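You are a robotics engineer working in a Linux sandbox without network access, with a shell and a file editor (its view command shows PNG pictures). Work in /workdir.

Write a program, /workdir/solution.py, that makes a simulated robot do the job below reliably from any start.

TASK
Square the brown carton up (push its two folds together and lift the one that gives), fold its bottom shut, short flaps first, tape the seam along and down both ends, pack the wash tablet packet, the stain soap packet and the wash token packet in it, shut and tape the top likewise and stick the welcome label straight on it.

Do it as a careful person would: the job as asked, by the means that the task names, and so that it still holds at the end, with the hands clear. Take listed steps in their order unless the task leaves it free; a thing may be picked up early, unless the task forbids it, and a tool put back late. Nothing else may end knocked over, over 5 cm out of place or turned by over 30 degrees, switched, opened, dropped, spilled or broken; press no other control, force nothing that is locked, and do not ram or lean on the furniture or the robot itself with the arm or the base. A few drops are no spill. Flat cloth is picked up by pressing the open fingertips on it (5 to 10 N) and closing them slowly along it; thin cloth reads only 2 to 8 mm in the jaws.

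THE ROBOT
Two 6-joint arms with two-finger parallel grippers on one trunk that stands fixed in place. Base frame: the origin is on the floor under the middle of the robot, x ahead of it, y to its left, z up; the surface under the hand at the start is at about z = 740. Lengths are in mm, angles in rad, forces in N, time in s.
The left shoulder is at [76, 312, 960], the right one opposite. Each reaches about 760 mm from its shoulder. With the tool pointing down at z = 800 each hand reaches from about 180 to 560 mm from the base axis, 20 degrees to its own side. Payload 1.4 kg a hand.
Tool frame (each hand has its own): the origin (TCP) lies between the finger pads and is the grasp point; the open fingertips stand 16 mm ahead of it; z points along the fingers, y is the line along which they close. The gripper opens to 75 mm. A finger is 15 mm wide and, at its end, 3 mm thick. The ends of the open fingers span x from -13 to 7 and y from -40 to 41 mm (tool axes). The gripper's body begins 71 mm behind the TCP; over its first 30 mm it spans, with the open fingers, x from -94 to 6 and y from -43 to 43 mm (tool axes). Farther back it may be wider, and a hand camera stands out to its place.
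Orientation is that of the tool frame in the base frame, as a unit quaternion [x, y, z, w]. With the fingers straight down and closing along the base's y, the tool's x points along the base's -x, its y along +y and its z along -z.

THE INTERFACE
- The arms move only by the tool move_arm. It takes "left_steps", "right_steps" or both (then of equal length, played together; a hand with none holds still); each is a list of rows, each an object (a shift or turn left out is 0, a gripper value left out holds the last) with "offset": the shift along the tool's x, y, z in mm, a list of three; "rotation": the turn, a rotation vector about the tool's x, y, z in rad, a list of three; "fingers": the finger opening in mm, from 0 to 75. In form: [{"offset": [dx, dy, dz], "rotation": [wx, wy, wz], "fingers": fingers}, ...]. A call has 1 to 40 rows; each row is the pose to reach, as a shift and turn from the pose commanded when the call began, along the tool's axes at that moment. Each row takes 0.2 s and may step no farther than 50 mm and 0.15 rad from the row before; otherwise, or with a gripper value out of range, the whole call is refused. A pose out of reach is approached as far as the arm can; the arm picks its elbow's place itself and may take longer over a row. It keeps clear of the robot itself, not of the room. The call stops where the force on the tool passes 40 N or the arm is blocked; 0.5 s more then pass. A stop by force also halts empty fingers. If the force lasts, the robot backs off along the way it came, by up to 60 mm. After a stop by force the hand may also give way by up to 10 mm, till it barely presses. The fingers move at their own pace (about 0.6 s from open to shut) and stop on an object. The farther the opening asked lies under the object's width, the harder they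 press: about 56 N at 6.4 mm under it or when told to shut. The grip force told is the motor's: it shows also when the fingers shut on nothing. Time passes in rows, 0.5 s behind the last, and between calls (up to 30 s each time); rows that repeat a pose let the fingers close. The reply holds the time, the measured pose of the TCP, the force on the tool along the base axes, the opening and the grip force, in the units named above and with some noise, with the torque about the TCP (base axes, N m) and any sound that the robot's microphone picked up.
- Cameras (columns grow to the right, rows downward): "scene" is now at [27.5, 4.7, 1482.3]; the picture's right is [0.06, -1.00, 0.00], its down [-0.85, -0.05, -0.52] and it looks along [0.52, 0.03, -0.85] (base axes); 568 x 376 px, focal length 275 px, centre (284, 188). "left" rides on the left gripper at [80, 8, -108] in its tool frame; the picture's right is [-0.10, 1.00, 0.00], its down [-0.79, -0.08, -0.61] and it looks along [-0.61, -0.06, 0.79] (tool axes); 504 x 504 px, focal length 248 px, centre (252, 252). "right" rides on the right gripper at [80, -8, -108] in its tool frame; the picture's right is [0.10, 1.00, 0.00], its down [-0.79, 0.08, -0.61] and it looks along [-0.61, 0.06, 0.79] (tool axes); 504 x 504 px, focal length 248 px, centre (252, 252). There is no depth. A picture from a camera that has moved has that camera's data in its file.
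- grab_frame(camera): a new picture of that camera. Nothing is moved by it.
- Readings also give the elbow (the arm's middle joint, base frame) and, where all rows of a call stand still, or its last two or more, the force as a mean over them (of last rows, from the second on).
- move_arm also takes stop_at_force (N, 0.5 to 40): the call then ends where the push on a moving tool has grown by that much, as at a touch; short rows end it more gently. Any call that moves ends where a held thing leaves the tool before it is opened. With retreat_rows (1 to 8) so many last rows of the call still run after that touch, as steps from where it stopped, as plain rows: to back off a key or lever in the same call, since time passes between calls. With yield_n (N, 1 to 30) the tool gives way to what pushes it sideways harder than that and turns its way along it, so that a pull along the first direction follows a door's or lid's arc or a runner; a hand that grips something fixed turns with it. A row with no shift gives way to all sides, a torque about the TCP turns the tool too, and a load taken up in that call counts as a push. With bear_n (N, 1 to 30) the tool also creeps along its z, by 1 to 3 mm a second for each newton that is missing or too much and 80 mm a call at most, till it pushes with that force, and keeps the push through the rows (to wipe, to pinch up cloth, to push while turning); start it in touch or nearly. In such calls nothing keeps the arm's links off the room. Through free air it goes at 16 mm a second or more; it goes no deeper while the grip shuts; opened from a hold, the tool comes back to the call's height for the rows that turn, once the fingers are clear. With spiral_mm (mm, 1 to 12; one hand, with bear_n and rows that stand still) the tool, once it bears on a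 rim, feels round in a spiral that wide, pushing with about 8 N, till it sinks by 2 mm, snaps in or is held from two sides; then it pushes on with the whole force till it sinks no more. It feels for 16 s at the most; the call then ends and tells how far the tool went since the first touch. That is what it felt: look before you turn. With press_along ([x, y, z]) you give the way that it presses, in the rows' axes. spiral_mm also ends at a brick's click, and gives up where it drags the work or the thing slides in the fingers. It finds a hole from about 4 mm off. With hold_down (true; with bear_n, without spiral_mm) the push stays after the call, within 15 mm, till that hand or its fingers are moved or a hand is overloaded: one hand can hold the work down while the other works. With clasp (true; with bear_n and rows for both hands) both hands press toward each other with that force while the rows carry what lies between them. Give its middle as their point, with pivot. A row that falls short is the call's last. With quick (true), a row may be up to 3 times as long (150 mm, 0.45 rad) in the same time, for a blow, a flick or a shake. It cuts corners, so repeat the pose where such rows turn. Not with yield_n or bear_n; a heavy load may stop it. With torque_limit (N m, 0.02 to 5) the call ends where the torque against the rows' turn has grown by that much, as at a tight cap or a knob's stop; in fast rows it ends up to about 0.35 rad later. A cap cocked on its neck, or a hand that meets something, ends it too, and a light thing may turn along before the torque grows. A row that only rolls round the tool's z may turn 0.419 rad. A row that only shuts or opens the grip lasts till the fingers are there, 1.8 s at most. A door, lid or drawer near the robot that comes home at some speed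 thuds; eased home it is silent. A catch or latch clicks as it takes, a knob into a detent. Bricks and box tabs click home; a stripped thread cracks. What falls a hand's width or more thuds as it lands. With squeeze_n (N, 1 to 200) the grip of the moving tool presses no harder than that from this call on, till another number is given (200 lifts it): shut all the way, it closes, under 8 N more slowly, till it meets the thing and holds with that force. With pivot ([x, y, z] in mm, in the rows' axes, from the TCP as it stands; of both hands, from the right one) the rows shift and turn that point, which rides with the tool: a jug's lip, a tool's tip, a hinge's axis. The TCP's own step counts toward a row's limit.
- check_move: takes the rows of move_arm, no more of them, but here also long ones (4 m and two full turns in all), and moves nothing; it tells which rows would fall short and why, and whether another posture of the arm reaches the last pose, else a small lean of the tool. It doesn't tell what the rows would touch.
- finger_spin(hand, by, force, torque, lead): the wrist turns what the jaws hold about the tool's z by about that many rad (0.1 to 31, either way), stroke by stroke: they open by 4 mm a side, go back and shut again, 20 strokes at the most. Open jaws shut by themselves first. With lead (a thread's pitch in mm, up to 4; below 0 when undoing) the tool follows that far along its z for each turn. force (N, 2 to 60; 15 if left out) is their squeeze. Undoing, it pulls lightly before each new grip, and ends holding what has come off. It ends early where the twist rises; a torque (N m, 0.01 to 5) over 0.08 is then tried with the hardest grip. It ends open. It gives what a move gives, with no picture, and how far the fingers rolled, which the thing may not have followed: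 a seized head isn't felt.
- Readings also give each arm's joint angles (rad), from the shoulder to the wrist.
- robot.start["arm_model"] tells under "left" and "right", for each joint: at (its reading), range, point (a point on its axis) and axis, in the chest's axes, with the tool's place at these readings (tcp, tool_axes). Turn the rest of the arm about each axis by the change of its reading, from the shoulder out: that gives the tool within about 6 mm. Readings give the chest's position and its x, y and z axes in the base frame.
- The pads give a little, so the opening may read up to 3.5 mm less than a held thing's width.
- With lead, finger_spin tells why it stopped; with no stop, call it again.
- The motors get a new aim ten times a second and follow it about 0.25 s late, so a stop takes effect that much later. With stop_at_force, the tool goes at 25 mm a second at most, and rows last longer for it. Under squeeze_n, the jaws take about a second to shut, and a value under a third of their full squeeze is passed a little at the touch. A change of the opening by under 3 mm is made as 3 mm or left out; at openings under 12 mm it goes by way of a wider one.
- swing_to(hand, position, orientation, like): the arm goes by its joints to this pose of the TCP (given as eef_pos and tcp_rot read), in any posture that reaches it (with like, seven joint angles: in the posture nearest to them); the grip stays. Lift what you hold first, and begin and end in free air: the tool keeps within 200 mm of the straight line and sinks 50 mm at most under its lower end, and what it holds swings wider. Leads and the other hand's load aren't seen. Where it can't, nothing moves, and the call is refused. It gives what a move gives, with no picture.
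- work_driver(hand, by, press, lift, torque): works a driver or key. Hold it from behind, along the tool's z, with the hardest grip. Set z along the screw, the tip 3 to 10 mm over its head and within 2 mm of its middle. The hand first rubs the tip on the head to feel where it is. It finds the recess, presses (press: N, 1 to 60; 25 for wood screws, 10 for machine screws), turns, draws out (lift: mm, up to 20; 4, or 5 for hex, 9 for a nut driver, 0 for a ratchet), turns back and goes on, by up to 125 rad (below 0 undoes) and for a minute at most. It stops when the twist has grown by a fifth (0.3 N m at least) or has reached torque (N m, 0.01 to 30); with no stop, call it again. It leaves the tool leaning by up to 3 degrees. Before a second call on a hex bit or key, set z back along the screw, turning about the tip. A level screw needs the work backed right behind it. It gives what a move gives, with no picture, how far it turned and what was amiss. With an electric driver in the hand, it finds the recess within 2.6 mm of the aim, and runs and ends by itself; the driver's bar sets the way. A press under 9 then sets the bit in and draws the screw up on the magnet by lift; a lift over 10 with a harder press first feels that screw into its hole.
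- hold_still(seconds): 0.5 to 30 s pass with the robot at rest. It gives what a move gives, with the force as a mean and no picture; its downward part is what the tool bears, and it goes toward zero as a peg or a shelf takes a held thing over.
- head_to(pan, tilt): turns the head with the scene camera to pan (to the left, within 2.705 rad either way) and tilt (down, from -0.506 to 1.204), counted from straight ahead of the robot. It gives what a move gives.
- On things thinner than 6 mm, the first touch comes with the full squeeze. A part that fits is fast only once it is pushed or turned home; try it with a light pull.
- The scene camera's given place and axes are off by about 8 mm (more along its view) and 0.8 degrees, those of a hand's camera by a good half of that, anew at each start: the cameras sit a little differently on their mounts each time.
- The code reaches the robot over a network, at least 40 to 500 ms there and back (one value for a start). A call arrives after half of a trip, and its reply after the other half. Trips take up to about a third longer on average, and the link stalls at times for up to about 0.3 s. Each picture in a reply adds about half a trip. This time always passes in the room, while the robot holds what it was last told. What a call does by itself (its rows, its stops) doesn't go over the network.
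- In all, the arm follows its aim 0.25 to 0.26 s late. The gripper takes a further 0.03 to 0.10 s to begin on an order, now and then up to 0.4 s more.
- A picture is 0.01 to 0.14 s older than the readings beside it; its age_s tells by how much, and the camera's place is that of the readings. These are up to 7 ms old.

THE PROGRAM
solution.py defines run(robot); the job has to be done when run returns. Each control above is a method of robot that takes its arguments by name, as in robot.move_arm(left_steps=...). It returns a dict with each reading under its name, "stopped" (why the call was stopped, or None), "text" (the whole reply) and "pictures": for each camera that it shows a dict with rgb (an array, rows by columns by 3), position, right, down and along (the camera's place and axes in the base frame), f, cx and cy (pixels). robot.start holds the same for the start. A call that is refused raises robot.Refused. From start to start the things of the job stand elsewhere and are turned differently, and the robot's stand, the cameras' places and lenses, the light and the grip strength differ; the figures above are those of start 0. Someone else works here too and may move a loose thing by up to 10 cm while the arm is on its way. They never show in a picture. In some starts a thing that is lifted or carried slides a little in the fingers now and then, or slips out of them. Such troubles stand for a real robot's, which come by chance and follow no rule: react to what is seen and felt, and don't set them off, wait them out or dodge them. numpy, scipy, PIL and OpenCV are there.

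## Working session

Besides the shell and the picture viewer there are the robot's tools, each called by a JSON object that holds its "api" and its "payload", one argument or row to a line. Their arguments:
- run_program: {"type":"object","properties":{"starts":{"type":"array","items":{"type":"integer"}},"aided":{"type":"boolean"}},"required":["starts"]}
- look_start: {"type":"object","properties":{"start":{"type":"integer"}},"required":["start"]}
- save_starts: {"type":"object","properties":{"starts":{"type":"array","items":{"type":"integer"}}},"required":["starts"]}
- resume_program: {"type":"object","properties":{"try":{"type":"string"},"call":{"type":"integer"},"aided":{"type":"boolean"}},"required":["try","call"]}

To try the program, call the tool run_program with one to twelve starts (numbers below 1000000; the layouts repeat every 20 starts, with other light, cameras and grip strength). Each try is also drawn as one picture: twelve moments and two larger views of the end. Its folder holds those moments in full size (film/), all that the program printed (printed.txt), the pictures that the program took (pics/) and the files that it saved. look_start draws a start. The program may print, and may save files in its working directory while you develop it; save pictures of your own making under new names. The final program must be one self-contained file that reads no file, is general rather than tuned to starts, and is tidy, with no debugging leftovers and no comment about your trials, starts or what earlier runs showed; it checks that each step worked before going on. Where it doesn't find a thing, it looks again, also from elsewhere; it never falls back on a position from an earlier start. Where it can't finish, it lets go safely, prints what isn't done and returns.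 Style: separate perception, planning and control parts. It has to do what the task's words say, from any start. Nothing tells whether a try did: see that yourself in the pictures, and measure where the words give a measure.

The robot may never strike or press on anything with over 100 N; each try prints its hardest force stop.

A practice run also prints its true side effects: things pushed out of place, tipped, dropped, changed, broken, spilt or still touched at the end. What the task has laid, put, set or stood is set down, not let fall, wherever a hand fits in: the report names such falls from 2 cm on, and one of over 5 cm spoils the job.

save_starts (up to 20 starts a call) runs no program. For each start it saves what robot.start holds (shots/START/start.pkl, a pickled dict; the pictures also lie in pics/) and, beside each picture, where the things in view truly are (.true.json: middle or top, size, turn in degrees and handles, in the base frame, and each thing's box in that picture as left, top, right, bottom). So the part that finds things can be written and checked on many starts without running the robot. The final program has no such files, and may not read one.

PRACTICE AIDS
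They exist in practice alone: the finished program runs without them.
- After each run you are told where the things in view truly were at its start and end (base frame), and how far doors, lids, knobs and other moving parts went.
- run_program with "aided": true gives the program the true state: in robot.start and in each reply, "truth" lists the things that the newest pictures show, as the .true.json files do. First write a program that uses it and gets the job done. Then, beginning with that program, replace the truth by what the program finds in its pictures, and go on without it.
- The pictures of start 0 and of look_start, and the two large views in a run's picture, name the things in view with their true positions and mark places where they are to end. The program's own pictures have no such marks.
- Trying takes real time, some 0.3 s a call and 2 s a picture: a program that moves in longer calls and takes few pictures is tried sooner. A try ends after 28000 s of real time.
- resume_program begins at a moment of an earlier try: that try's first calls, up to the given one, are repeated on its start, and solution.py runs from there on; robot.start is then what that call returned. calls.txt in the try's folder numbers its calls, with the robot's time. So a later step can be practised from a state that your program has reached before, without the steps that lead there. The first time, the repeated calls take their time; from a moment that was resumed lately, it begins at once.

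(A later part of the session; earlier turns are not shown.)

```bash
cd /workdir; cat src/c_things.py src/h_planning.py
```

```text
# ======================================================================================================================
# Models: the things of the job
# ======================================================================================================================

TABLE = 740.0
LONG, SHORT, BOARD, FLAP = 220.0, 150.0, 3.0, 75.0          # the carton's walls and flaps
LONG_HINGE, SHORT_HINGE = 50.7, 46.7                        # the flaps' creases, from the middle of the walls
ON_FLAPS, ON_BOTTOM = LONG_HINGE + FLAP + 0.7, LONG_HINGE + 2.0     # height of the middle of a standing carton


def carton_blocks(pose, corner=np.pi / 2, upper=0, lower=0):
    """Walls and flaps of the carton, whose frame has x along the seam and z along the tube.

    `corner` is the angle between its walls; `upper` and `lower` tell how far the flaps are folded in, going round
    from the long one at +y to the short one at +x.
    """
    c, s = SHORT / 2 * np.cos(corner), SHORT / 2 * np.sin(corner)
    folds = np.array([[-LONG / 2 - c, s, 0], [LONG / 2 - c, s, 0], [LONG / 2 + c, -s, 0], [-LONG / 2 + c, -s, 0]])
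    blocks = []
    for i in range(4):
        a, b = folds[i], folds[(i + 1) % 4]
        length, hinge = np.linalg.norm(b - a), (LONG_HINGE, SHORT_HINGE)[i % 2]
        wall = pose @ frame((a + b) / 2, EZ, b - a) @ shift(0, BOARD / 2, 0)
        blocks.append(Block(wall, (length, BOARD, 2 * hinge), "wall"))
        for up, angles, end in ((1, upper, "upper"), (-1, lower, "lower")):
            flap = wall @ shift(0, 0, up * hinge) @ turn(EX, up * np.resize(angles, 4)[i]) @ shift(0, 0, up * (FLAP / 2 + 0.7))
            blocks.append(Block(flap, (length - 6, BOARD, FLAP), end + " flap"))
    return blocks


ROBOT_BLOCKS = [Block(shift(0, 0, 880), (290, 900, 40), "plate"), Block(shift(-55, 0, 1200), (100, 90, 600), "neck"),
                Block(shift(60, 300, 950), (120, 120, 140), "shoulder"), Block(shift(60, -300, 950), (120, 120, 140), "shoulder")]
TABLE_BLOCK = Block(shift(700, 0, TABLE - 50), (1100, 2000, 100), "table")


class Thing:
    """A thing that rests on the table: its visible blocks, their colours and the height of its frame."""
    doubt = ()          # how uncertain the numbers of its shape are, if it has any

    def __init__(self, name, level, colours, parts, bulk=None, period=np.pi):
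        self.name, self.level, self.colours, self.period = name, level, colours, period
        self.parts, self.bulk = parts, bulk or parts        # parts are fitted to pictures; bulk is kept clear of
        self.size = 2 * parts[0].half

    def outline(self, pose, change=()):
        return [b.carried(pose) for b in self.parts]

    def blocks(self, pose):
        return [b.carried(pose) for b in self.bulk]

    def balls(self):
        return np.concatenate([b.balls(35) for b in self.bulk])

    def reshape(self, change):
        """Take over a change of shape that a fit has found."""


class Carton(Thing):
    """The carton. Its frame lies on the table under its middle, with x along the long walls."""
    name, level, colours, period = "carton", TABLE, ["card", "tape"], np.pi

    def __init__(self, stance="lying", corner=2, upper=0):
        self.stance = stance                                        # "lying", "on flaps" or "on bottom"
        self.shape = np.r_[corner, np.resize(upper, 4)] * DEG       # angle between the walls, folds of the upper flaps
        self.doubt = np.full(5, 1e-3)

    def expect(self, corner=None, long=None, short=None):
        """Note what angles a step should have left, each as (degrees, give or take)."""
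        for where, told in (([0], corner), ([1, 3], long), ([2, 4], short)):
            if told:
                self.shape[where], self.doubt[where] = told[0] * DEG, told[1] * DEG

    def middle(self, corner=None):
        """Its own frame (x along the seam, z along the tube) from the frame on the table."""
        if self.stance == "lying":
            return shift(0, 0, BOARD + SHORT / 2 * np.sin(self.shape[0] if corner is None else corner)) @ turn(EX, -np.pi / 2)
        return shift(0, 0, ON_FLAPS if self.stance == "on flaps" else ON_BOTTOM)

    def outline(self, pose, change=()):
        shape = self.shape + (change if len(change) else 0)
        return carton_blocks(pose @ self.middle(shape[0]), shape[0], shape[1:], np.pi / 2 * (self.stance == "on bottom"))

    def reshape(self, change):
        self.shape, self.doubt = self.shape + change, np.minimum(self.doubt, 3 * DEG)

    def flat(self):
        return self.shape[0] < 12 * DEG

    blocks = outline
    parts = bulk = property(lambda self: self.outline(np.eye(4)))


def packet(name, colour, size):
    return Thing(name, TABLE + size[2] / 2, [colour], [Block(np.eye(4), size)])


TABLETS, SOAP, TOKENS = PACKETS = [packet("wash tablet packet", "blue", (88, 54, 36)), packet("stain soap packet", "green", (84, 50, 30)),
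                                   packet("wash token packet", "yellow", (62, 34, 30))]
LEAFLET = Thing("leaflet", TABLE, ["white"], [Block(turn(EY, 29.5 * DEG) @ shift(2, 0, 152), (4, 420, 304))], period=2 * np.pi)
LEAFLET.bulk = [Block(turn(EY, 29.5 * DEG) @ shift(30, 0, 152), (60, 420, 304))]

# The label's frame has y along its length, toward the back of the feeder over whose front it hangs.
LABEL = Thing("label", TABLE + 75, ["white"], [Block(np.eye(4), (76, 114, 0.6))])
FEEDER_BLOCK = Block(shift(0, 26, -38), (120, 118, 75))
LABEL.bulk = LABEL.parts + [FEEDER_BLOCK]

# The tape gun's frame lies at the middle of its outline: x toward the head, y toward the side of the roll.
ROLLER, ROLLER_RADIUS, GUN_WEIGHT = np.array([135, -48, 0.0]), 14.0, 4.7
GUN_HANDLE = Block(shift(-92, -16, 0), (120, 22, 30))
GUN = Thing("tape gun", TABLE + 29, ["tape", "red"],
            [GUN_HANDLE, Block(shift(35, 10, 0), (68, 68, 44))]
            + [Block(shift(35, 10, 0) @ turn(EZ, k * np.pi / 6) @ shift(42, 0, 0), (20, 27, 48)) for k in range(12)],
            [GUN_HANDLE, Block(shift(35, 10, 0), (100, 100, 56)), Block(shift(110, -32, 0), (78, 60, 58))], 2 * np.pi)
GUN_BALLS = np.array([(x, -18, 0, 17) for x in (-140, -110, -80)]
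                     + [(35 + 28 * np.cos(a), 10 + 28 * np.sin(a), 0, 30) for a in np.arange(8) * np.pi / 4]
                     + [(x, y, z, 14) for x, y in ((135, -48), (112, -24), (85, -40), (85, -5)) for z in (-15, 15)])


# ======================================================================================================================
# Planning
# ======================================================================================================================


HOPELESS = -1.8        # moves are marked from 1 (easy) down; at this mark one is not tried


class Scene:
    """Where the table and the things are, as last seen."""

    def __init__(self):
        self.table, self.poses = None, {}
        self.unseen = [Block(shift(600, 0, 780), (800, 1400, 80)), Block(shift(800, 100, 870), (460, 700, 280))] + self.sides(-480, 460)

    @staticmethod
    def sides(right, left):
        """Nothing is known of the room beside the table, so the arms keep out of it."""
        return [Block(shift(0, y, 1000), (700, 200, 2000), "room") for y in (right - 190, left + 190)]

    def blocks(self, without=()):
        """All that the arms must keep off, but for some things or the table."""
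        things = [b for thing, pose in self.poses.items() if thing not in without for b in thing.blocks(pose)]
        return things + self.unseen + ROBOT_BLOCKS + ([] if "table" in without else [TABLE_BLOCK])

    def outlines(self, without=()):
        return [b for thing, pose in self.poses.items() if thing not in without for b in thing.outline(pose)]


def clearance(balls, blocks, other=None):
    """Least distance from each set of balls to the blocks and to the other balls."""
    least = np.full(balls.shape[:-2], 200.0)
    low, high = balls[..., :3].reshape(-1, 3).min(0) - 100, balls[..., :3].reshape(-1, 3).max(0) + 100
    for block in blocks:
        corners = block.corners()
        if (corners.max(0) > low).all() and (corners.min(0) < high).all():
            least = np.minimum(least, (block.distance(balls[..., :3]) - balls[..., 3]).min(-1))
    if other is not None:
        least = np.minimum(least, ball_gap(balls, other))
    return least


def ball_gap(a, b):
    p, q = a[..., :3], b[..., :3]
    d2 = (p ** 2).sum(-1)[..., :, None] + (q ** 2).sum(-1)[..., None, :] - 2 * p @ np.swapaxes(q, -1, -2)
    return (np.sqrt(np.maximum(d2, 0)) - a[..., :, None, 3] - b[..., None, :, 3]).min((-1, -2))


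def orientations(axis, cone, step=10 * DEG, rolls=24):
    """Tool orientations whose z lies within a cone round an axis, and the angle of each from that axis."""
    base = frame(np.zeros(3), axis, EX if abs(unit(axis)[0]) < 0.9 else EY)
    found, tilts = [], []
    for tilt in np.arange(0, cone + 1e-6, step):
        for way in np.linspace(0, 2 * np.pi, max(1, int(2 * np.pi * np.sin(tilt) / step)), endpoint=False):
            found.append(base @ turn((np.cos(way), np.sin(way), 0), tilt) @ turn(EZ, np.arange(rolls) * 2 * np.pi / rolls))
            tilts += [tilt] * rolls
    return np.concatenate(found), np.array(tilts)


class Move:
    """The paths (ways x poses, in the frame of the work) by which a hand can do its part in a step, each with a cost."""

    def __init__(self, arm, paths, cost=0.0, opening=0.0, load=NOTHING, room=15.0):
        self.arm, self.paths, self.room = arm, np.reshape(paths, (-1,) + np.shape(paths)[-3:]), room
        self.cost = np.broadcast_to(cost, np.shape(paths)[:-3]).ravel()
        self.hand = arm.hand_balls(opening, load)

    def within(self, T):
        """The same move, for a frame in which its own frame is T."""
        move = copy.copy(self)
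        move.paths = T @ self.paths
        return move

    def balls(self, path):
        return self.arm.balls(self.arm.joints(path), self.hand).reshape(-1, 4)

    def clear_of(self, blocks, least=3.0):
        """Drop the ways on which the hand, but for its fingertips, meets blocks that go with the work."""
        body = self.hand[(self.hand[:, 2] < -10) & (self.hand[:, 2] > -200)]
        keep = clearance(carry_balls(self.paths, body), blocks).min(1) > least
        self.paths, self.cost = self.paths[keep], self.cost[keep]
        return self

    def ease(self, work):
        """Postures for a place of the work (or for many), and a mark up to 1 for each way by its reach and cost."""
        q = self.arm.joints(work[..., None, None, :, :] @ self.paths)
        margin = np.where(np.abs(np.diff(q, axis=-2)).max((-1, -2), initial=0) > 1.6, -1, joint_margin(q).min(-1))
        return q, np.minimum(margin / 0.3, 1) - self.cost - 3 * (margin < 0.02)

    def best(self, work, blocks, other=None, beat=-np.inf):
        """Mark and number of the best way, with clearance taken into account; ways that can't beat a mark are skipped."""
        q, bound = self.ease(work)
        order, found = np.argsort(-bound), (-np.inf, 0)
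        for i in range(0, len(order), 8):
            batch = order[i:i + 8]
            if max(found[0], beat) >= bound[batch[0]]:
                break
            gap = clearance(self.arm.balls(q[batch], self.hand), blocks, other).min(1)
            found = max(found, *zip(bound[batch] + crowding(gap, self.room), batch))
        return found

    def path(self, work, blocks, other=None):
        mark, way = self.best(work, blocks, other, HOPELESS)
        if mark <= HOPELESS:
            raise Trouble("the %s hand has no posture for the step" % self.arm.name)
        return work @ self.paths[way]


def crowding(gap, room):
    """What a mark loses by too small a clearance."""
    return -1.5 * np.clip(1 - gap / room, 0, 3) ** 2 - 2 * (gap < 0)


def best_station(stations, cost, moves, blocks):
    """Of many places for the work, the one where the hardest of some moves is easiest. Returns its mark and number."""
    bound = -np.asarray(cost, float) + 1
    for move in moves:
        hopeful = bound > HOPELESS
        if hopeful.any():
            bound[hopeful] = np.minimum(bound[hopeful], move.ease(stations[hopeful])[1].max(-1) - cost[hopeful])
    found = (HOPELESS, 0)
    for i in np.argsort(-bound):
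        mark = bound[i]
        for move in moves:
            if mark > found[0] + 0.01:
                mark = min(mark, move.best(stations[i], blocks, None, found[0] + cost[i])[0] - cost[i])
        found = max(found, (mark, i)) if mark > found[0] + 0.01 else found
    return found


def route(arm, start, goal, hand, blocks, other, room=22.0):
    """Postures from start to goal between which straight joint moves keep clear."""
    ends = arm.balls(np.array([start, goal]), hand)
    end_gaps = clearance(ends, blocks, other)
    least_bend = min(FOREARM_BEND + 0.55, start[2], goal[2]) - 0.01

    def free(a, b):
        q = np.linspace(a, b, int(np.abs(b - a).max() / 0.035) + 2)
        balls = arm.balls(q, hand)
        away = np.linalg.norm(balls[:, None, :, :3] - ends[..., :3], axis=-1).max(-1)
        need = np.minimum(room, (np.minimum(end_gaps, room) - 3 + 0.12 * away).min(1))
        return (clearance(balls, blocks, other) >= need).all() and (q[:, 2] > least_bend).all()

    def shortened(way):
        kept, i = [way[0]], 0
        while i < len(way) - 1:
            i = next(j for j in range(len(way) - 1, i, -1) if j == i + 1 or free(way[i], way[j]))
            kept.append(way[i])
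        return kept

    def escapes(q):
        T = arm.pose(q)
        tries = [shift(0, 0, up) @ T @ shift(0, 0, -back) for up, back in
                 ((60, 0), (0, 50), (60, 50), (130, 0), (130, 70), (220, 60), (0, 120))]
        return [e for e in arm.joints(np.array(tries)) if joint_margin(e) > 0.02 and free(q, e)]

    if free(start, goal):
        return [start, goal]
    trees = [[[q]] + [[q, e] for e in escapes(q)] for q in (start, goal)]
    for a, b in sorted(itertools.product(*trees), key=lambda ab: np.abs(np.diff(ab[0] + ab[1][::-1], axis=0)).sum()):
        if free(a[-1], b[-1]):
            return shortened(a + b[::-1])
    rng = np.random.default_rng(0)
    for n in range(500):
        grow, meet = trees[n % 2], trees[1 - n % 2]
        aim = np.clip(start + (goal - start) * rng.random() + rng.normal(size=6) * (0.25 + n / 800) - [0, 0.15, 0.1, 0, 0, 0],
                      JOINT_LOW + 0.1, JOINT_HIGH - 0.1)
        near = min(grow, key=lambda way: np.linalg.norm(way[-1] - aim))
        aim = near[-1] + (aim - near[-1]) * min(1, 0.6 / np.linalg.norm(aim - near[-1]))
        if free(near[-1], aim):
            grow.append(near + [aim])
            far = min(meet, key=lambda way: np.linalg.norm(way[-1] - aim))
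            if free(aim, far[-1]):
                way = grow[-1] + far[::-1]
                return shortened(way[::-1] if n % 2 else way)
    raise Trouble("the %s arm finds no free way" % arm.name)


def slide_route(thing, start, goal, blocks, table, room=12.0):
    """Poses along which a thing slides over the table from start to goal, bent round what is in the way."""
    half = np.linspace(0, 1, 7)
    bends = np.array([shift(dx, dy, 0) @ blend(start, goal, u) for u in (0.5, 0, 1)
                      for dx in (0, -40, 40, -90, 90) for dy in (0, -40, 40, -100, 100, -180, 180)])
    routes = np.array([np.r_[blend(start, bend, half), blend(bend, goal, half[1:])] for bend in bends])
    gaps = clearance(carry_balls(routes, thing.balls()), blocks)
    lack = np.maximum(np.minimum(room, gaps[:, [0, -1]].min(1, keepdims=True)) - gaps, 0).max(1)
    lack += np.maximum(min(40, inside(table, place(start))) - inside(table, place(routes)), 0).max(1)
    steps, turns = gap_between(routes[:, :-1], routes[:, 1:])
    return routes[np.argmin(np.hypot(steps, 100 * turns).sum(1) + 40 * lack)]


def rest_pose(arm):
    """Where a hand waits: beside the work and out of the scene camera's way."""
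    return arm.pose(np.array([-0.35, -0.15, 1.55, 1.0, np.pi / 2, -0.1]) - arm.zero)


def watch_pose(arm):
    """Where a hand's camera sees the work from the side."""
    return arm.pose(np.array([-0.5, -0.1, 1.8, 1.15, 0.7, 0.2]) - arm.zero)


def view_axis(arm):
    """The middle of that part of a hand's picture which the fingers leave free, as a frame in the tool frame."""
    return arm.camera @ turn(EX, 22 * DEG)


def survey_postures(arm, scene, count=10):
    """Postures that differ as much as they can while the hand's camera looks at the table's middle."""
    q = np.random.default_rng(1).uniform([-0.3, -0.6, 0.9, -1.0, 0.6, -1.8], [1.3, 1.0, 2.4, 1.35, 2.55, 1.8], (6000, 6))
    eyes = arm.pose(q) @ view_axis(arm)
    sight = np.array([500, 50 * arm.side, TABLE]) - place(eyes)
    far = np.linalg.norm(sight, axis=1)
    q = q[(np.sum(sight * eyes[:, :3, 2], 1) > 0.93 * far) & (far > 230) & (far < 480) & (-sight[:, 2] > 0.45 * far)]
    q = q[clearance(arm.balls(q), scene.blocks(), arm.other.balls()) > 65]
    picked = [q[np.linalg.norm(q - q.mean(0), axis=1).argmin()]]
    while len(picked) < count:
        picked.append(q[np.linalg.norm(q[:, None] - picked, axis=-1).min(1).argmax()])
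    return sorted(picked, key=lambda posture: -posture[5] * arm.side)
```

```bash
cd /workdir; cat src/i_moves.py src/j_stations.py src/m_control.py
```

```text
# ======================================================================================================================
# Planning: the hands' paths in each step
#
# They are given in a frame of the work whose x points away from the robot and whose z points up.
# ======================================================================================================================

ACROSS = turn(EZ, np.pi / 2)        # that frame, from the frame of a carton whose seam runs from left to right
GROUND = Block(shift(0, 0, -50), (2000, 2000, 100))


def grid(*axes):
    """All combinations of some lists of numbers, as one column (ways x 1) for each list."""
    return [column.reshape(-1, 1) for column in np.meshgrid(*[np.asarray(a, float) for a in axes], indexing="ij")]


def reaching(arm, x, y, z, lean=0.0, pitch=0.0, roll=0.0):
    """Tool poses with the fingertips at x, z and y toward the hand's own side.

    The hand leans out to that side and back toward the robot, and rolls about its fingers; angles are in degrees.
    """
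    return (shift(x, arm.side * np.asarray(y), z) @ turn(EY, -np.asarray(pitch) * DEG) @ turn(EX, -arm.side * np.asarray(lean) * DEG)
            @ DOWN @ turn(EZ, arm.side * np.asarray(roll) * DEG) @ inv(TIP))


def hovering(paths, first=60.0, last=None):
    """Paths that begin, and may end, some way above."""
    ends = [shift(0, 0, last) @ paths[..., -1:, :, :]] if last else []
    return np.concatenate([shift(0, 0, first) @ paths[..., :1, :, :], paths] + ends, -3)


def packet_grips(packet, tilts, leans=(0,), alongs=(0,), depth=22.0):
    """Ways of holding a packet by its long sides, in its own frame, and their costs."""
    tilt, lean, along, flip = (column[:, 0] for column in grid(tilts, leans, alongs, [0, 180]))
    tips = shift(along, 0, packet.size[2] / 2 - depth) @ turn(EY, -tilt * DEG) @ turn(EX, lean * DEG)
    return turn(EZ, flip * DEG) @ tips @ DOWN @ inv(TIP), np.abs(tilt - tilts[0]) / 150 + np.abs(lean) / 40


def carrying_move(arm, packet, route):
    """Take a packet and carry it just above the table along a route."""
    grips, cost = packet_grips(packet, [0, -15, 15, -30, 30, -45, 45], [0, -10, 10])
    return Move(arm, hovering(route @ grips[:, None], 60, 60), cost, packet.size[1] + 14, room=8)


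def dragging_move(arm, packet, route):
    """Press on a packet that is too far to grip and draw it along a route."""
    ahead = unit(place(route[-1]) - place(route[0]))
    hands, tilts = orientations(-EZ, 70 * DEG)
    spots = shift(place(route) + 0.2 * packet.size[1] * ahead + packet.size[2] / 2 * EZ)
    return Move(arm, hovering(spots @ hands[:, None] @ inv(TIP), 40, 40), tilts / 2, room=8)


def flat_sliding_moves(arms, route):
    """Both hands press on the flat carton, far apart, and slide it along a route; one pair of moves for each pair of spots."""
    pairs, middle = [], inv(route[len(route) // 2])
    for spot, back in itertools.product([(150, 0), (140, 85), (140, -85), (0, 100), (70, 100), (-70, 100)], (0, 50)):
        spots = np.array([spot + (0,), np.negative(spot + (0,))]) - back * middle[:3, 0] + [0, 0, 10]
        spots = spots[np.argsort(-spots @ middle[:3, 1])]
        if (np.abs(spots[:, :2]) < [165, 108]).all() and (spots[0] - spots[1]) @ middle[:3, 1] > 150:
            pitch, lean = grid([10, 25, 40], [0, 15, 30])
            pairs.append([Move(arm, hovering(shift(carry(route, spot)) @ reaching(arm, 0, 0, 0, lean, pitch), 50, 50),
                               (pitch + lean)[:, 0] / 200 + (170 - np.linalg.norm(spots[0] - spots[1]) / 2) / 100)
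                          for arm, spot in zip(arms, spots)])
    return pairs


SQUARING_ANGLES = np.array([0, 15, 30, 45, 60, 75, 90, 105, 120, 133, 143])


def squaring_moves(arms):
    """The hands come down beside the flat carton; then the left one bars one fold, the right one takes the other round."""
    a, half = SQUARING_ANGLES * DEG, (LONG + SHORT) / 2
    pitch, x = grid([0, 10, 20], [0, -20])
    lean, cost = np.interp(np.r_[0, a], [45 * DEG, 105 * DEG], [40, 55]), (pitch / 100 - x / 200)[:, 0]
    barring = np.r_[half + 16, half + 2 + 0 * a], 0 * lean
    rising = np.r_[half + 16, half - SHORT + (SHORT + 2) * np.cos(a) + 3 * np.sin(a)], np.r_[0, 4 + (SHORT - 2) * np.sin(a)]
    return [Move(arm, hovering(reaching(arm, x, y, z, lean, pitch)), cost).within(ACROSS) for arm, (y, z) in zip(arms, (barring, rising))]


def clasp_moves(arms, carton, start, goal, spin):
    """Hold the carton between both hands, by the walls that face left and right, and take it from start to goal.

    On the way it spins about the line between the hands, its near side going up. Also returns its balls on the way.
    """
    quarter = turn(EZ, -np.round(yaw_of(start) / (np.pi / 2)) * np.pi / 2)
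    half = (LONG if abs(quarter[0, 1]) > 0.5 else SHORT) / 2 + BOARD
    height = carton.middle()[2, 3] - (12 if carton.stance == "on flaps" and spin else 0)
    u = np.r_[0, np.linspace(0, 1, 3 + int(abs(spin) / 0.4)), 1]
    balls = carry_balls(turn(EY, spin * u) @ shift(0, 0, -height) @ inv(quarter), carton.balls())
    lift = -balls[..., 2].min(1) + np.r_[0, np.full(len(u) - 2, 14 if spin else 5), 0]
    axes = blend(start, goal, u) @ quarter @ shift(0, 0, lift)
    order = np.r_[0, 0, np.arange(len(u)), -1, -1]
    apart, above = np.r_[36, 26, 0 * u, 26, 36], np.r_[45, np.zeros(len(u) + 2), 45]
    moves = []
    for arm in arms:
        tilts = [11, 5, 17] if spin else [50, 35, 65]
        first, tilt, toward = grid(np.arange(-180, 180, 15) if spin else [-30, 0, 30], tilts, [-30, 0, 30, 60, 90] if spin else [0, 15, 30])
        slant = turn(EY, -toward * DEG) @ turn(EX, arm.side * tilt * DEG) @ turn(EY, toward * DEG)
        hands = slant @ turn(EY, first * DEG + spin * u[order]) @ turn(EX, -arm.side * np.pi / 2) @ DOWN @ inv(TIP)
        paths = axes[order] @ shift(0, arm.side * (half + apart), above) @ hands
        moves.append(Move(arm, paths, np.abs(tilt[:, 0] - tilts[0]) / 60, room=10))
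    return moves, np.concatenate([carry_balls(T, b) for T, b in zip(axes, balls)])


def short_flap_moves(arms):
    """One open finger of each hand pushes a short flap in and down; then the jaws can press it against its wall."""
    inset, z = np.array([[-55, 75], [-50, 56], [-22, 54], [0, 46], [13, 26], [18, 0], [18, -28]]).T
    pitch, = grid([0, 6])
    return [Move(arm, reaching(arm, -42 + pitch / 2, LONG / 2 - inset, SHORT_HINGE + z, 0, pitch), pitch[:, 0] / 20, 60).within(ACROSS)
            for arm in arms]


def flap_carrying_move(arm, carton, route):
    """Hold an upright long flap by its edge and take the carton along a route."""
    side, x, tilt, roll = (column[:, 0] for column in grid([-1, 1], [0, -30, 30], np.arange(-50, 51, 10), [0, 180]))
    grips = shift(x, side * (SHORT + BOARD) / 2, LONG_HINGE + FLAP - 10) @ turn(EY, tilt * DEG) @ DOWN @ turn(EZ, roll * DEG)
    paths = hovering(route @ carton.middle() @ grips[:, None], 55, 55)
    return Move(arm, paths, 0.5 * (1 - np.cos(tilt * DEG)) + np.abs(x) / 300, 40)


def long_flap_moves(arm):
    """With the seam pointing away from the robot: one hand bends its long flap deep in, the other backs the far wall."""
    y, z, lean = np.array([[60, 55, 5], [40, 52, 5], [-8, 52, 5], [-27, 48, 8], [-42, 37, 14], [-51, 20, 18], [-53, 0, 20]]).T
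    half = (SHORT + BOARD) / 2
    pitch, more = grid([5, 15, 25], [0, 8])
    push = Move(arm, reaching(arm, 0, half + y, LONG_HINGE + z, lean + more, pitch, 90), (np.abs(pitch - 15) + more)[:, 0] / 100)
    pitch, lean = grid([0, 10, 20, 30], [50, 40])
    back = reaching(arm.other, 0, half + 3 + np.array([28, 0]), LONG_HINGE - 12, lean, pitch)
    return [push, Move(arm.other, back, (np.abs(pitch - 10) + 50 - lean)[:, 0] / 100)]


# The lane of the tape has its origin on the middle of the seam and its x along the stroke, toward the robot.
LANE = shift(0, 0, LONG_HINGE + 2) @ turn(EZ, np.pi)
END = LONG / 2 + BOARD + ROLLER_RADIUS      # the roller's middle when it lies on an end wall
STROKE = np.array([[-END - 30, -30, 95], [-END, -55, 95], [-END, 0, 90], [-110, 14, 80], [-50, 14, 62], [50, 14, 46], [112, 14, 40],
                   [END + 9, -16, 38], [END, -48, 38], [END, -48, 54], [END + 30, 0, 54]])      # along, up, slope of the handle


def gun_grip(slant, backward):
    """The tool in the gun's frame. Only a hand that holds the gun backward can lead it through the stroke."""
    return frame([-50, -16, -6], np.array([np.sin(slant * DEG), 0, -np.cos(slant * DEG)]), EX if backward else -EX)


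def gun_in_lane(along, up, slope, across=0.0):
    """The gun with its roller at a place of the lane and its handle rising ahead at a slope (degrees)."""
    upright = frame(np.zeros(3), EY, -EX)
    return shift(along, across, up) @ turn(EY, -np.asarray(slope) * DEG) @ upright @ shift(-ROLLER)


def taping_moves(arms):
    """The left hand astride the seam and then beside it, and the right hand's stroke."""
    top, (left, right) = LANE[2, 3], arms
    pitch, = grid([20, 30, 40])
    astride = Move(left, reaching(left, -35, 0, top + np.array([75, 0]), 0, pitch), np.abs(pitch[:, 0] - 30) / 100, 60)
    pitch, lean = grid([0, 15, 30], [35, 45])
    beside = Move(left, reaching(left, 10, 62, top + np.array([30, 0]), lean, pitch), (pitch + lean - 35)[:, 0] / 200)
    grip = gun_grip(0, True)
    stroke = Move(right, LANE @ gun_in_lane(*STROKE.T)[None] @ grip, 0.0, 22, carry_balls(inv(grip), GUN_BALLS))
    return [stroke, astride, beside]


class Stations:
    """The places on the table where the steps are best done, chosen by reach and by the room between the other things."""

    def __init__(self, scene, arms, carton):
        self.table, self.arms = scene.table, arms
        self.fixed = scene.blocks(PACKETS + [carton, "table"])
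        self.taken = []                 # balls of the carton and the hands in the planned steps
        self.lengthwise, self.crosswise = {}, {}
        for stance in ("on flaps", "on bottom"):
            box = Carton(stance, 90)
            moves = taping_moves(arms) + long_flap_moves(arms[0]) + long_flap_moves(arms[1])
            self.lengthwise[stance] = self.choose(box, np.arange(-52, 1, 7.5), [m.within(box.middle()) for m in moves], flat_pose(380, 30, 0, -0.4))
            self.crosswise[stance] = self.choose(box, [-90, -80, -100], [m.within(box.middle()) for m in short_flap_moves(arms)],
                                                 moved_to(inv(ACROSS), place(self.lengthwise[stance])))
        beside = moved_to(inv(ACROSS), place(self.crosswise["on flaps"]) - (SHORT / 2) * EY)
        self.flat = self.choose(carton, [-90, -80, -100, -70, -110], squaring_moves(arms), beside, overhang=35)
        shut = Carton("on flaps", 90, 90)
        moves, _ = clasp_moves(arms, shut, np.eye(4), np.eye(4), np.pi)
        self.flipping = self.choose(shut, [0, -10, 10], moves, moved_to(np.eye(4), place(self.lengthwise["on flaps"])))
        route = slide_route(carton, scene.poses[carton], self.flat, self.fixed, self.table)
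        self.taken = np.concatenate(self.taken + [carry_balls(route, carton.balls()).reshape(-1, 4)])

    def choose(self, thing, yaws, moves, near, overhang=8):
        x, y, yaw = (column[:, 0] for column in grid(np.arange(290, 500, 12), np.arange(-120, 200, 15), yaws))
        spots = flat_pose(x, y, thing.level, yaw * DEG)
        balls = thing.balls()
        corners = np.array(list(itertools.product(*np.c_[balls.min(0), balls.max(0)][:3])))
        spots = spots[inside(self.table, carry(spots, corners)).min(1) > -overhang]
        hull = Block(shift(corners.mean(0)), np.ptp(corners, axis=0)).balls(40)
        cost = (-crowding(clearance(carry_balls(spots, hull), self.fixed), 30) + np.abs(wrap(yaw_of(spots) - yaw_of(near))) / 3
                + np.linalg.norm((place(spots) - place(near))[:, :2], axis=1) / 800)
        mark, best = best_station(spots, cost, moves, self.fixed)
        if mark <= HOPELESS:
            raise Trouble("there is no place on the table for one of the steps")
        self.taken += [carry_balls(spots[best], hull)] + [move.balls(move.path(spots[best], self.fixed)) for move in moves]
        return spots[best]


# ======================================================================================================================
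# Control
# ======================================================================================================================


class Control:
    """Moves the two arms and takes pictures. Poses are true ones; the robot is told them in its own terms."""

    def __init__(self, robot, scene):
        self.robot, self.scene = robot, scene
        self.left, self.right = self.arms = Arm("left"), Arm("right")
        self.left.other, self.right.other = self.right, self.left
        self.nominal = {arm: Arm(arm.name) for arm in self.arms}    # the arms as the robot believes them to be
        self.scene_camera = None                                    # its true pose, once that is known
        self.unsure = set(self.arms)                                # arms whose command is known only roughly
        self.halted, self.sounds = None, []
        self.note(robot.start)
        self.told = {arm: self.read_joints(arm) for arm in self.arms}       # the postures last commanded
        for arm, nominal in self.nominal.items():
            arm.camera = nominal.camera = inv(nominal.pose(self.told[arm])) @ told_pose(robot.start["pictures"][arm.name])

    def note(self, reply):
        self.reply = reply
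        self.sounds += [str(value) for key, value in reply.items() if "sound" in key]
        for arm in self.arms:
            arm.q, arm.width = self.read_joints(arm), reply[arm.name + "_width"]

    def read_joints(self, arm):
        T = shift(self.reply[arm.name + "_eef_pos"])
        T[:3, :3] = Rotation.from_quat(self.reply[arm.name + "_tcp_rot"]).as_matrix()
        return self.nominal[arm].joints(T)

    def aim(self, arm):
        return arm.pose(self.told[arm])

    def view(self, arm=None):
        """A new picture of a hand's camera, or of the scene camera."""
        name = arm.name if arm else "scene"
        picture = self.robot.grab_frame(camera=name)["pictures"][name]
        pose = told_pose(picture) if self.scene_camera is None else self.scene_camera
        if arm:
            arm.q = self.nominal[arm].joints(told_pose(picture) @ inv(self.nominal[arm].camera))
            pose = arm.pose() @ arm.camera
        return View(picture, pose, np.concatenate([a.hiding() for a in self.arms]))

    def play(self, rows, fingers=None, **options):
        """Send rows of poses ({arm: poses}, of equal length). False if the robot halted on the way.

        `fingers` gives for an arm an opening, or a first and a last one.
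        """
        postures = {arm: arm.joints(poses) for arm, poses in rows.items()}
        count = len(next(iter(rows.values())))
        for first in range(0, count, 40):
            steps = {}
            for arm, q in postures.items():
                relative = inv(self.nominal[arm].pose(self.told[arm])) @ self.nominal[arm].pose(q[first:first + 40])
                steps[arm.name + "_steps"] = [dict(offset=p.tolist(), rotation=w.tolist())
                                              for p, w in zip(place(relative), rotvec(relative))]
                if fingers and arm in fingers:
                    ramp = np.linspace(*np.broadcast_to(fingers[arm], 2), count + 1)[1 + first:]
                    for row, opening in zip(steps[arm.name + "_steps"], ramp):
                        row["fingers"] = float(opening)
            strain = {arm: self.told[arm] - arm.q for arm in rows}
            self.note(self.robot.move_arm(**steps, **options))
            self.halted = self.reply["stopped"] or next((key for key in self.reply if "out of reach" in key), None)
            if self.reply["stopped"]:
                self.told.update({arm: arm.q for arm in rows})
            elif self.halted:
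                self.told.update({arm: arm.q + strain[arm] for arm in rows})
                self.unsure |= set(rows)
            if self.halted:
                return False
            self.told.update({arm: q[first:first + 40][-1] for arm, q in postures.items()})
        return True

    def follow(self, paths, step=20.0, spin=0.1, fingers=None, rest=0, **options):
        """Go straight from pose to pose ({arm: pose or poses}), the hands in step with each other."""
        paths = {arm: np.r_[self.aim(arm)[None], np.reshape(path, (-1, 4, 4))] for arm, path in paths.items()}
        gaps = [gap_between(path[:-1], path[1:]) for path in paths.values()]
        time = np.r_[0, np.cumsum(np.max([np.maximum(d / step, a / spin) for d, a in gaps], 0) + 1e-6)]
        long = np.flatnonzero(np.diff(time) > 1)
        corners = np.unique(np.r_[0, long, long + 1, len(time) - 1])
        ticks = np.concatenate([np.linspace(time[a], time[b], int(np.ceil(time[b] - time[a])) + 1)[1:]
                                for a, b in zip(corners, corners[1:])] + [[time[-1]] * rest])
        at = np.interp(ticks, time, np.arange(len(time)))
        leg = np.minimum(at.astype(int), len(time) - 2)
        return self.play({arm: blend(path[leg], path[leg + 1], at - leg) for arm, path in paths.items()}, fingers, **options)

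    def grip(self, arm, opening, **options):
        self.play({arm: self.aim(arm)[None]}, {arm: opening}, **options)
        return arm.width

    def restate(self, arm):
        """Tell a hand in free air its pose outright, if a call that fell short has left its command in doubt."""
        if arm in self.unsure:
            q = np.clip(self.told[arm], JOINT_LOW + 0.05, JOINT_HIGH - 0.05)
            q[2] = max(q[2], FOREARM_BEND + 0.3)
            self.told[arm], T = q, self.nominal[arm].pose(q)
            self.note(self.robot.swing_to(hand=arm.name, position=place(T).tolist(), like=np.insert(q, 2, 0).tolist(),
                                          orientation=Rotation.from_matrix(T[:3, :3]).as_quat().tolist()))
            self.unsure.discard(arm)

    def travel(self, arm, goal, opening=None, without=(), step=40.0):
        """Bring a hand to a pose through free air, round whatever is in the way."""
        q = arm.joints(goal)
        if joint_margin(q) < -0.02:
            raise Trouble("a place is out of the %s hand's reach" % arm.name)
        hand = arm.hand_balls() if opening is None else np.r_[arm.hand_balls(max(opening, arm.width)), finger_balls(min(opening, arm.width))]
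        for room in (22, 35, 50):
            self.restate(arm)
            way = route(arm, arm.q, q, hand, self.scene.blocks(without), arm.other.balls(), room)
            postures = [np.linspace(a, b, int(np.abs(b - a).max() / 0.05) + 2)[1:] for a, b in zip(way, way[1:])]
            if self.follow({arm: arm.pose(np.concatenate(postures))}, step, 0.13 * step / 40, None if opening is None else {arm: opening}):
                return
            if "force" in self.halted or "blocked" in self.halted:
                break
        raise Trouble("the %s arm was stopped on its way: %s" % (arm.name, self.halted))

    def corrected(self, arm, goal, gain=1.0):
        """The command that should bring a hand to a pose under the load that it bears now."""
        q = self.told[arm] + gain * (arm.joints(goal) - arm.q)
        q[2] = max(q[2], FOREARM_BEND + 0.15)
        return arm.pose(np.clip(q, JOINT_LOW + 0.01, JOINT_HIGH - 0.01))

    def lag(self, arm):
        return np.linalg.norm(place(self.aim(arm) @ TIP) - arm.tip())

    def settle(self, goals, within=1.5):
        """Take up the sag and friction of the joints, so that the hands reach the given poses."""
        for _ in range(3):
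            if all(np.linalg.norm(place(T @ TIP) - arm.tip()) < within for arm, T in goals.items()):
                break
            self.follow({arm: self.corrected(arm, T) for arm, T in goals.items()})

    def trace(self, paths, hold=None, stride=12.0, limit=75.0, point=place(TIP)):
        """Make the hands keep to their paths against a load, each step starting from where they have truly got.

        Hands in `hold` are kept at a pose meanwhile. Returns the way that is left when the load stops them.
        """
        dense = {arm: np.concatenate([blend(a, b, np.linspace(0, 1, 20)) for a, b in zip(path, path[1:])])
                 for arm, path in paths.items()}
        spots = {arm: carry(path, point) for arm, path in dense.items()}
        way = np.r_[0, np.cumsum(np.max([np.linalg.norm(np.diff(p, axis=0), axis=1) for p in spots.values()], 0))]
        done = 0.0
        for _ in range(int(way[-1] / stride) * 2 + 8):
            window = np.flatnonzero((way >= done - stride) & (way <= done + 3 * stride))
            done = min(way[window[np.linalg.norm(p[window] - carry(arm.pose(), point), axis=1).argmin()]]
                       for arm, p in spots.items())
            if done > way[-1] - 3 or max(self.lag(arm) for arm in paths) > limit:
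                break
            ahead = np.searchsorted(way, min(done + stride, way[-1]) - 1e-6)
            goals = {arm: path[ahead] for arm, path in dense.items()} | (hold or {})
            self.follow({arm: self.corrected(arm, T) for arm, T in goals.items()}, step=7)
        return way[-1] - done
```

```bash
cd /workdir; cat src/p_eyes.py src/r_job.py dev/dbg.py dev/p3.py dev/base.py dev/mk.sh dev/r.sh dev/last.sh dev/x1.py
```

```text
class Eyes:
    """Takes the pictures that perception needs and keeps the scene up to date."""

    def __init__(self, control, carton):
        self.control, self.scene, self.carton = control, control.scene, carton

    def survey(self):
        """Look at the table from many postures, calibrate the arms and cameras by that, and find all things."""
        control, scene = self.control, self.scene
        self.stand_back(rest_pose, OPEN)
        control.note(control.robot.head_to(pan=0, tilt=1.05))
        overview = control.view()
        hand_views, postures = {arm: [] for arm in control.arms}, {arm: [] for arm in control.arms}
        for arm in control.arms:
            for q in survey_postures(arm, scene):
                control.travel(arm, arm.pose(q))
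                hand_views[arm].append(control.view(arm))
                postures[arm].append(arm.q)
            control.travel(arm, rest_pose(arm))
        camera, errors, agreement = calibrate([overview], hand_views, postures)
        if agreement < 0.25:
            raise Trouble("the cameras' pictures do not agree with each other")
        overview.put(overview.pose @ camera)
        for arm in control.arms:
            vars(arm).update(vars(adjusted(arm, errors[arm])))
            for view, q in zip(hand_views[arm], postures[arm]):
                view.put(arm.pose(q) @ arm.camera)
        views = hand_views[control.left] + hand_views[control.right]
        scene.table = find_table(overview)
        marks = {thing: find([overview], thing, scene.table) for thing in [self.carton] + PACKETS}
        common, camera, _ = level_frame(overview, views, {thing: found[0] for thing, found in marks.items() if found})
        for arm in control.arms:
            arm.base = common @ arm.base
        for view in views:
            view.put(common @ view.pose)
        overview.put(common @ overview.pose @ camera)
        control.scene_camera, scene.table = overview.pose, find_table(overview)
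        scene.unseen = scene.sides(scene.table[:, 1].min(), scene.table[:, 1].max())
        for thing in [LEAFLET, LABEL, GUN, self.carton] + PACKETS:
            if not any(self.update(thing, [first] + [v for v in [overview] + views if v is not first]) for first in [overview] + views):
                raise Trouble("the %s is not to be found" % thing.name)

    def stand_back(self, where, opening=None):
        for arm in sorted(self.control.arms, key=lambda arm: -arm.tip()[2]):
            if np.linalg.norm(place(where(arm)) - place(arm.pose())) > 40:
                self.control.travel(arm, where(arm), None if len(arm.load) else opening)

    def update(self, thing, views):
        """Fit one thing to the views. False if they do not show it."""
        scene = self.scene
        found = find(views, thing, scene.table, scene.outlines([thing]), scene.poses.get(thing))
        if found:
            scene.poses[thing] = found[0]
            thing.reshape(found[1])
        return bool(found)

    def glance(self, thing, arms):
        """Look for a thing with the scene camera and with some hands, as they stand."""
        return self.update(thing, [self.control.view()] + [self.control.view(arm) for arm in arms])

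    def locate(self, thing):
        """Get the arms out of the way and find a thing; look from other places if that fails."""
        arms = [arm for arm in self.control.arms if not len(arm.load)]
        for where in (watch_pose, rest_pose) if thing is self.carton else (rest_pose, watch_pose):
            self.stand_back(where)
            if self.glance(thing, arms if where is watch_pose else []):
                return self.scene.poses[thing]
        for arm in arms:
            for q in survey_postures(arm, self.scene, 3):
                self.control.travel(arm, arm.pose(q))
                if self.glance(thing, [arm]):
                    return self.scene.poses[thing]
            self.control.travel(arm, rest_pose(arm))
        raise Trouble("the %s is not to be found" % thing.name)


class Job:
    def __init__(self, robot):
        self.scene, self.carton = Scene(), Carton()
        self.control = Control(robot, self.scene)
        self.eyes = Eyes(self.control, self.carton)
        self.left, self.right = self.arms = self.control.arms

    def survey(self):
        self.eyes.survey()


# ---------------- development aids ----------------
import pickle,glob,sys,os,time
np.set_printoptions(precision=1,suppress=True,linewidth=220)
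_LOG=[]; CALLS=[0]; STATE={}; DRY=[False]
def log(*a):
    if not _LOG: _LOG.append(open('log.txt','w') if not DRY[0] else sys.stdout)
    _LOG[0].write(' '.join(str(x) for x in a)+'\n'); _LOG[0].flush()
_play=Control.play
def _logged(s,rows,fingers=None,**o):
    n=len(s.sounds); ok=_play(s,rows,fingers,**o)
    if not DRY[0] or os.environ.get('V'):
      for a in rows:
        log('   #%d t%.0f'%(CALLS[0],s.reply['time']),a.name[0],a.tip().round().astype(int),'lag',(a.tip()-place(rows[a][-1]@TIP)).round().astype(int),'F',np.round(s.reply[a.name+'_ft_force']).astype(int),'w',a.width,'m%.2f'%joint_margin(a.q),s.halted or '',*s.sounds[n:])
    if s.halted: log('   HALT',s.halted,s.reply.get(s.halted,''))
    return ok
Control.play=_logged
def tdict(tr): return {t['name'].replace('brown carton ','').replace('brown ',''):t for t in tr}
class Spy:
    def __init__(s,robot): s._r=robot; s.start=robot.start; s.Refused=robot.Refused; s.truth={}; s.known={}; s.recent={}; s.take(robot.start)
    def fresh(s): return s.recent
    def take(s,r): s.truth=tdict(r.get('truth',[])); s.known.update(s.truth); s.last=r
    def __getattr__(s,n):
        f=getattr(s._r,n)
        def g(**k):
            r=f(**k); CALLS[0]+=1; s.take(r)
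            if n=='grab_frame':
                if getattr(s,'moved',1) and k['camera']=='scene': s.recent={}; s.moved=0
                s.recent.update(s.truth)
            else: s.moved=1
            return r
        return g
def carton_from_truth(t,Wd=90):
    for n,k in(('left wall',0),('right wall',0),('back wall',1)):
        if n in t: Wd=180-t[n]['now'] if k else t[n]['now']; break
    fl={n:v['now'] for n,v in t.items() if 'flap' in n}
    c,s=75*np.cos(np.radians(Wd)),75*np.sin(np.radians(Wd)); K=np.array([[-110-c,s,0],[110-c,s,0],[110+c,-s,0],[-110+c,-s,0]]); a_=[];b_=[]
    for i,w in enumerate(['front','right','back','left']):
        a,b=K[i],K[(i+1)%4]; n=np.cross(EZ,unit(b-a)); m=(a+b)/2+1.5*n; h=46.7 if i%2 else 50.7
        k='carton' if i==0 else w+' wall'
        if k in t: a_.append(m); b_.append(t[k]['centre'])
        for e,en in((1,'top'),(-1,'bottom')):
            k=f'{w} {en} flap'
            if k in t:
                an=np.radians(fl[k]); pv=m+e*h*EZ; a_+=[pv,pv+38.2*(e*EZ*np.cos(an)-n*np.sin(an))]; b_+=[t[k]['pivot'],t[k]['centre']]
    if len(a_)<4: return None,Wd,fl
    a_=np.array(a_);b_=np.array(b_); R=Rotation.align_vectors(b_-b_.mean(0),a_-a_.mean(0))[0].as_matrix(); T=shift(b_.mean(0)-R@a_.mean(0)); T[:3,:3]=R
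    return T,Wd,fl
def true_pose(v): return flat_pose(*v['centre'],v['yaw']*DEG)
class Fake:
    """kinematic stand-in for dry runs"""
    class Refused(Exception): pass
    def __init__(s,start):
        s.A={h:Arm(h) for h in('left','right')}; s.P={h:s.A[h].pose(np.delete(start[h+'_joint angles'],2)) for h in s.A}; s.w={h:start[h+'_width'] for h in s.A}; s.t=0; s.start=start; s.pics=start['pictures']
        s.M={h:inv(s.P[h])@told_pose(s.pics[h]) for h in s.A}
    def reply(s):
        r=dict(time=s.t,stopped=None,text='',pictures={'scene':s.pics['scene']})
        for h in s.A:
            C=s.P[h]@s.M[h]; r['pictures'][h]=dict(s.pics[h],position=place(C),right=C[:3,0],down=C[:3,1],along=C[:3,2])
            r.update({h+'_eef_pos':place(s.P[h]),h+'_tcp_rot':Rotation.from_matrix(s.P[h][:3,:3]).as_quat(),h+'_width':s.w[h],h+'_ft_force':np.zeros(3),h+'_finger_force':0})
        return r
    def move_arm(s,**k):
        for h in s.A:
            rows=k.get(h+'_steps')
            if not rows: continue
            P=np.array([s.P[h]]+[s.P[h]@shift(r['offset'])@turn(r['rotation'],1.) for r in rows]); d,a=gap_between(P[:-1],P[1:])
            assert d.max()<=50 and a.max()<=.15,(d.max(),a.max())
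            m=s.A[h].margin(P[1:])
            if m.min()<-.03: log('   !! margin',h,m.min().round(2),s.A[h].joints(P[1:])[m.argmin()].round(2).tolist(),sys._getframe(5).f_code.co_name,sys._getframe(5).f_lineno)
            s.P[h]=P[-1]; s.w[h]=rows[-1].get('fingers',s.w[h]); n=len(rows)
        s.t+=.2*n+.6; return s.reply()
    def swing_to(s,hand,position,orientation,like):
        s.P[hand]=shift(position); s.P[hand][:3,:3]=Rotation.from_quat(orientation).as_matrix(); return s.reply()
    def grab_frame(s,camera): return s.reply()
    def hold_still(s,seconds): return s.reply()
    def head_to(s,**k): return s.reply()
def shot(st): return pickle.load(open(f'/workdir/shots/{st}/start.pkl','rb'))
NAMES={'label':'welcome label','tape gun':'red tape gun'}
def true_things(t):
    P={}
    for th in PACKETS+[LABEL,GUN]:
        n=NAMES.get(th.name,th.name)
        if n in t: P[th]=true_pose(t[n])
    if 'leaflet' in t: P[LEAFLET]=moved_to(true_pose(t['leaflet'])@turn(EZ,np.pi/2),carry(true_pose(t['leaflet']),[0,-97,-133]))
    return P
def perr(a,b,per=2*np.pi): return np.r_[(place(a)-place(b))[:2],wrap(yaw_of(a)-yaw_of(b),per)/DEG]
def xyy(T): return np.r_[place(T)[:2],yaw_of(T)/DEG].round().astype(int)
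def flaps(fl): return ' '.join('%s=%.0f'%(''.join(w[0] for w in n.split()[:2]).upper(),a) for n,a in sorted(fl.items()) if abs(a)>1.5)
_update=Eyes.update; _find=find
def find(*a,**k):
    r=_find(*a,**k); STATE['mark']=r[2] if r else 0; return r
def _upd(s,thing,views):
    ok=_update(s,thing,views); t=s.control.robot.fresh(); P=s.scene.poses.get(thing); out=['SEE #%d'%CALLS[0],thing.name,'%.2f'%STATE['mark'],xyy(P) if ok else 'LOST']
    if thing is s.carton:
        out.append((thing.shape/DEG).round().astype(int)); T,W,fl=carton_from_truth(t,thing.shape[0]/DEG)
        if T is not None: out+=['err',perr(P,T,np.pi) if ok else xyy(T),'z%.0f'%T[2,3],'W%.0f'%W,flaps(fl)]
    elif thing in true_things(t) and ok: out+=['err',perr(P,true_things(t)[thing],thing.period)]
    log(*out); return ok
Eyes.update=_upd
GLOBALS=dict(TABLETS=TABLETS,SOAP=SOAP,TOKENS=TOKENS,LEAFLET=LEAFLET,LABEL=LABEL,GUN=GUN); CLASSES={k:v for k,v in globals().items() if isinstance(v,type)}
class Pk(pickle.Pickler):
    def persistent_id(s,o):
        if isinstance(o,Spy): return 'robot'
        if isinstance(o,type) and CLASSES.get(o.__name__) is o: return 'c:'+o.__name__
        for k,v in GLOBALS.items():
            if o is v: return k
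def load_job(f,robot):
    class Up(pickle.Unpickler):
        def persistent_load(s,k): return robot if k=='robot' else CLASSES[k[2:]] if k[:2]=='c:' else GLOBALS[k]
    return Up(open(f,'rb')).load()
def save_job(job,name):
    if DRY[0]: return
    job.control.reply={k:v for k,v in job.control.reply.items() if k not in('pictures','arm_model')}
    Pk(open('ck_%s_%d.pkl'%(name,CALLS[0]),'wb')).dump((job,CALLS[0],job.control.robot.known)); log('CK',name,CALLS[0])
def begin(robot):
    """a new job, or the one saved at the moment that is resumed"""
    robot=Spy(robot); r=robot.start
    if r['time']<1: return Job(robot),None
    st=os.getcwd().split('_')[-1]
    for f in sorted(glob.glob('/workdir/runs/*_%s/ck_*.pkl'%st),key=os.path.getmtime)[::-1]:
        try: job,n,known=load_job(f,robot)
        except Exception as e: continue
        p=job.control.reply
        if 'left_eef_pos' not in r or (abs(p['time']-r['time'])<40 and all(np.linalg.norm(np.subtract(p[k],r[k]))<2 for k in('left_eef_pos','right_eef_pos'))):
            CALLS[0]=n; robot.known={**known,**robot.known}; log('RESUMED',f); job.control.note(r if 'left_eef_pos' in r else p); return job,os.path.basename(f)[3:].rsplit('_',1)[0]
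    raise Exception('no checkpoint')
def run_steps(robot,steps,stop=None):
    job,done=begin(robot); steps=steps.split()
    for name in steps[steps.index(done)+1 if done else 0:]:
        log('STEP',name); t0=time.process_time(); f,*a=name.split(':')[0].split(',')
        try: (getattr(job,f) if hasattr(job,f) else functools.partial(globals()[f],job))(*map(eval,a))
        except Exception as e:
            import traceback; log('FAIL',name,''.join(traceback.format_exception(e)[-4:])); break
        job.control.note(job.control.robot.hold_still(seconds=.5)); save_job(job,name); log('   cpu %.0f'%(time.process_time()-t0))
        if name==stop: break
    return job
exec(open('/workdir/dev/base.py').read())
def job_of(st):
    f=sorted(glob.glob(f'/workdir/runs/*_start{st}/ck_survey*.pkl'))
    if f: return load_job(f[-1],None)[0]
    V,t=pickle.load(open(f'/workdir/dev/k/v{st}.pkl','rb')); J=Job(Spy(Fake(shot(st)))); S=J.scene; S.table=find_table(V['scene'][0]); S.unseen=S.sides(S.table[:,1].min(),S.table[:,1].max())
    S.poses=true_things(t); S.poses[J.carton]=moved_to(true_pose(t['carton']),carry(true_pose(t['carton']),[75,0,-2])); return J
_bs=best_station; M=[]
def best_station(*a): r=_bs(*a); M.append(r[0]); return r
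if __name__=='__main__':
  for st in map(int,sys.argv[1:]):
    J=job_of(st); t0=time.time(); M.clear()
    try: P=Stations(J.scene,J.arms,J.carton); print(st,*['%s %.1f'%(xyy(T),m) for T,m in zip([P.lengthwise['on flaps'],P.crosswise['on flaps'],P.lengthwise['on bottom'],P.crosswise['on bottom'],P.flat,P.flipping],M)],'%.0fs'%(time.time()-t0))
    except Trouble as e: print(st,e,np.round(M,1))
import glob,sys,pickle
exec(''.join(open(f).read() for f in sorted(glob.glob('/workdir/src/[a-y]_*.py')))+open('/workdir/dev/dbg.py').read()); DRY[0]=True
def draw(view,blocks,behind=(),k=1,col=(0,255,0),im=None):
    if im is None: im=cv2.resize(view.raw[...,::-1],None,fx=k,fy=k,interpolation=cv2.INTER_CUBIC)
    o=Outline(view,view.pose,blocks,behind,2,spacing=4)
    for p,f in zip(o.pixels,o.free): cv2.circle(im,tuple(((p+.5)*k-.5).round().astype(int).tolist()),1 if k>1.5 else 0,col if f else (255,0,255),-1)
    return im
def mont(I,cols,f='/tmp/a.png'):
    h=max(i.shape[0] for i in I); w=max(i.shape[1] for i in I); I=[np.pad(i,((0,h-i.shape[0]),(0,w-i.shape[1]),(0,0))) for i in I]; I+=[I[0]*0]*(-len(I)%cols)
    cv2.imwrite(f,np.vstack([np.hstack(I[i:i+cols]) for i in range(0,len(I),cols)]))
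def survey_data(st):
    d=pickle.load(open(sorted(glob.glob(f'/workdir/runs/*_start{st}/data.pkl'))[-1],'rb')); arms=[Arm('left'),Arm('right')]
    for a in arms: a.camera=d['mount'][a.name]
    d['truth']={**tdict(__import__('lay').truth(st).values()),**d['truth']}
    return d,arms
def views_of(d,arms,cam=np.eye(4)):
    V={'scene':[],'left':[],'right':[]}
    for s in d['shots']:
        for a in arms: a.q=s['q'][a.name]
        a=[a for a in arms if a.name==s['cam']]
        V[s['cam']].append(View(s['pic'],a[0].pose()@a[0].camera if a else told_pose(s['pic'])@cam,np.concatenate([a.hiding() for a in arms])))
    return V
def true_blocks(t):
    T,W,_=carton_from_truth(t)
    return carton_blocks(T,W*DEG)+[Block(true_pose(v),v['size'],n) for n,v in t.items() if 'packet' in n]
#!/bin/bash
cat /workdir/src/[a-y]_*.py /workdir/dev/dbg.py /workdir/dev/$1 > /workdir/solution.py; cd /workdir; python3 -m py_compile solution.py
#!/bin/bash
R=$(ls -d /workdir/runs/* | tail -1); grep -E "${1:-RES|TRUTH|!!}" $R/log.txt | cut -c1-${2:-200}; cp $R/film.png /tmp/f.png
#!/bin/bash
# last.sh "left:-1 scene:-2 ..." [cols] [scale]: montage of pictures of the latest run
R=$(ls -d /workdir/runs/* | tail -1); F=""
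for s in $1; do c=${s%%:*}; i=${s##*:}; F="$F $(python3 -c "import glob;f=sorted(glob.glob('$R/pics/*_$c.png'),key=lambda s:int(s.split('/')[-1].split('_')[0]));print(f[$i])")"; done
python3 /workdir/dev/mont.py /tmp/a.png ${2:-3} ${3:-1} $F
def run(robot): run_steps(robot,'survey')
```

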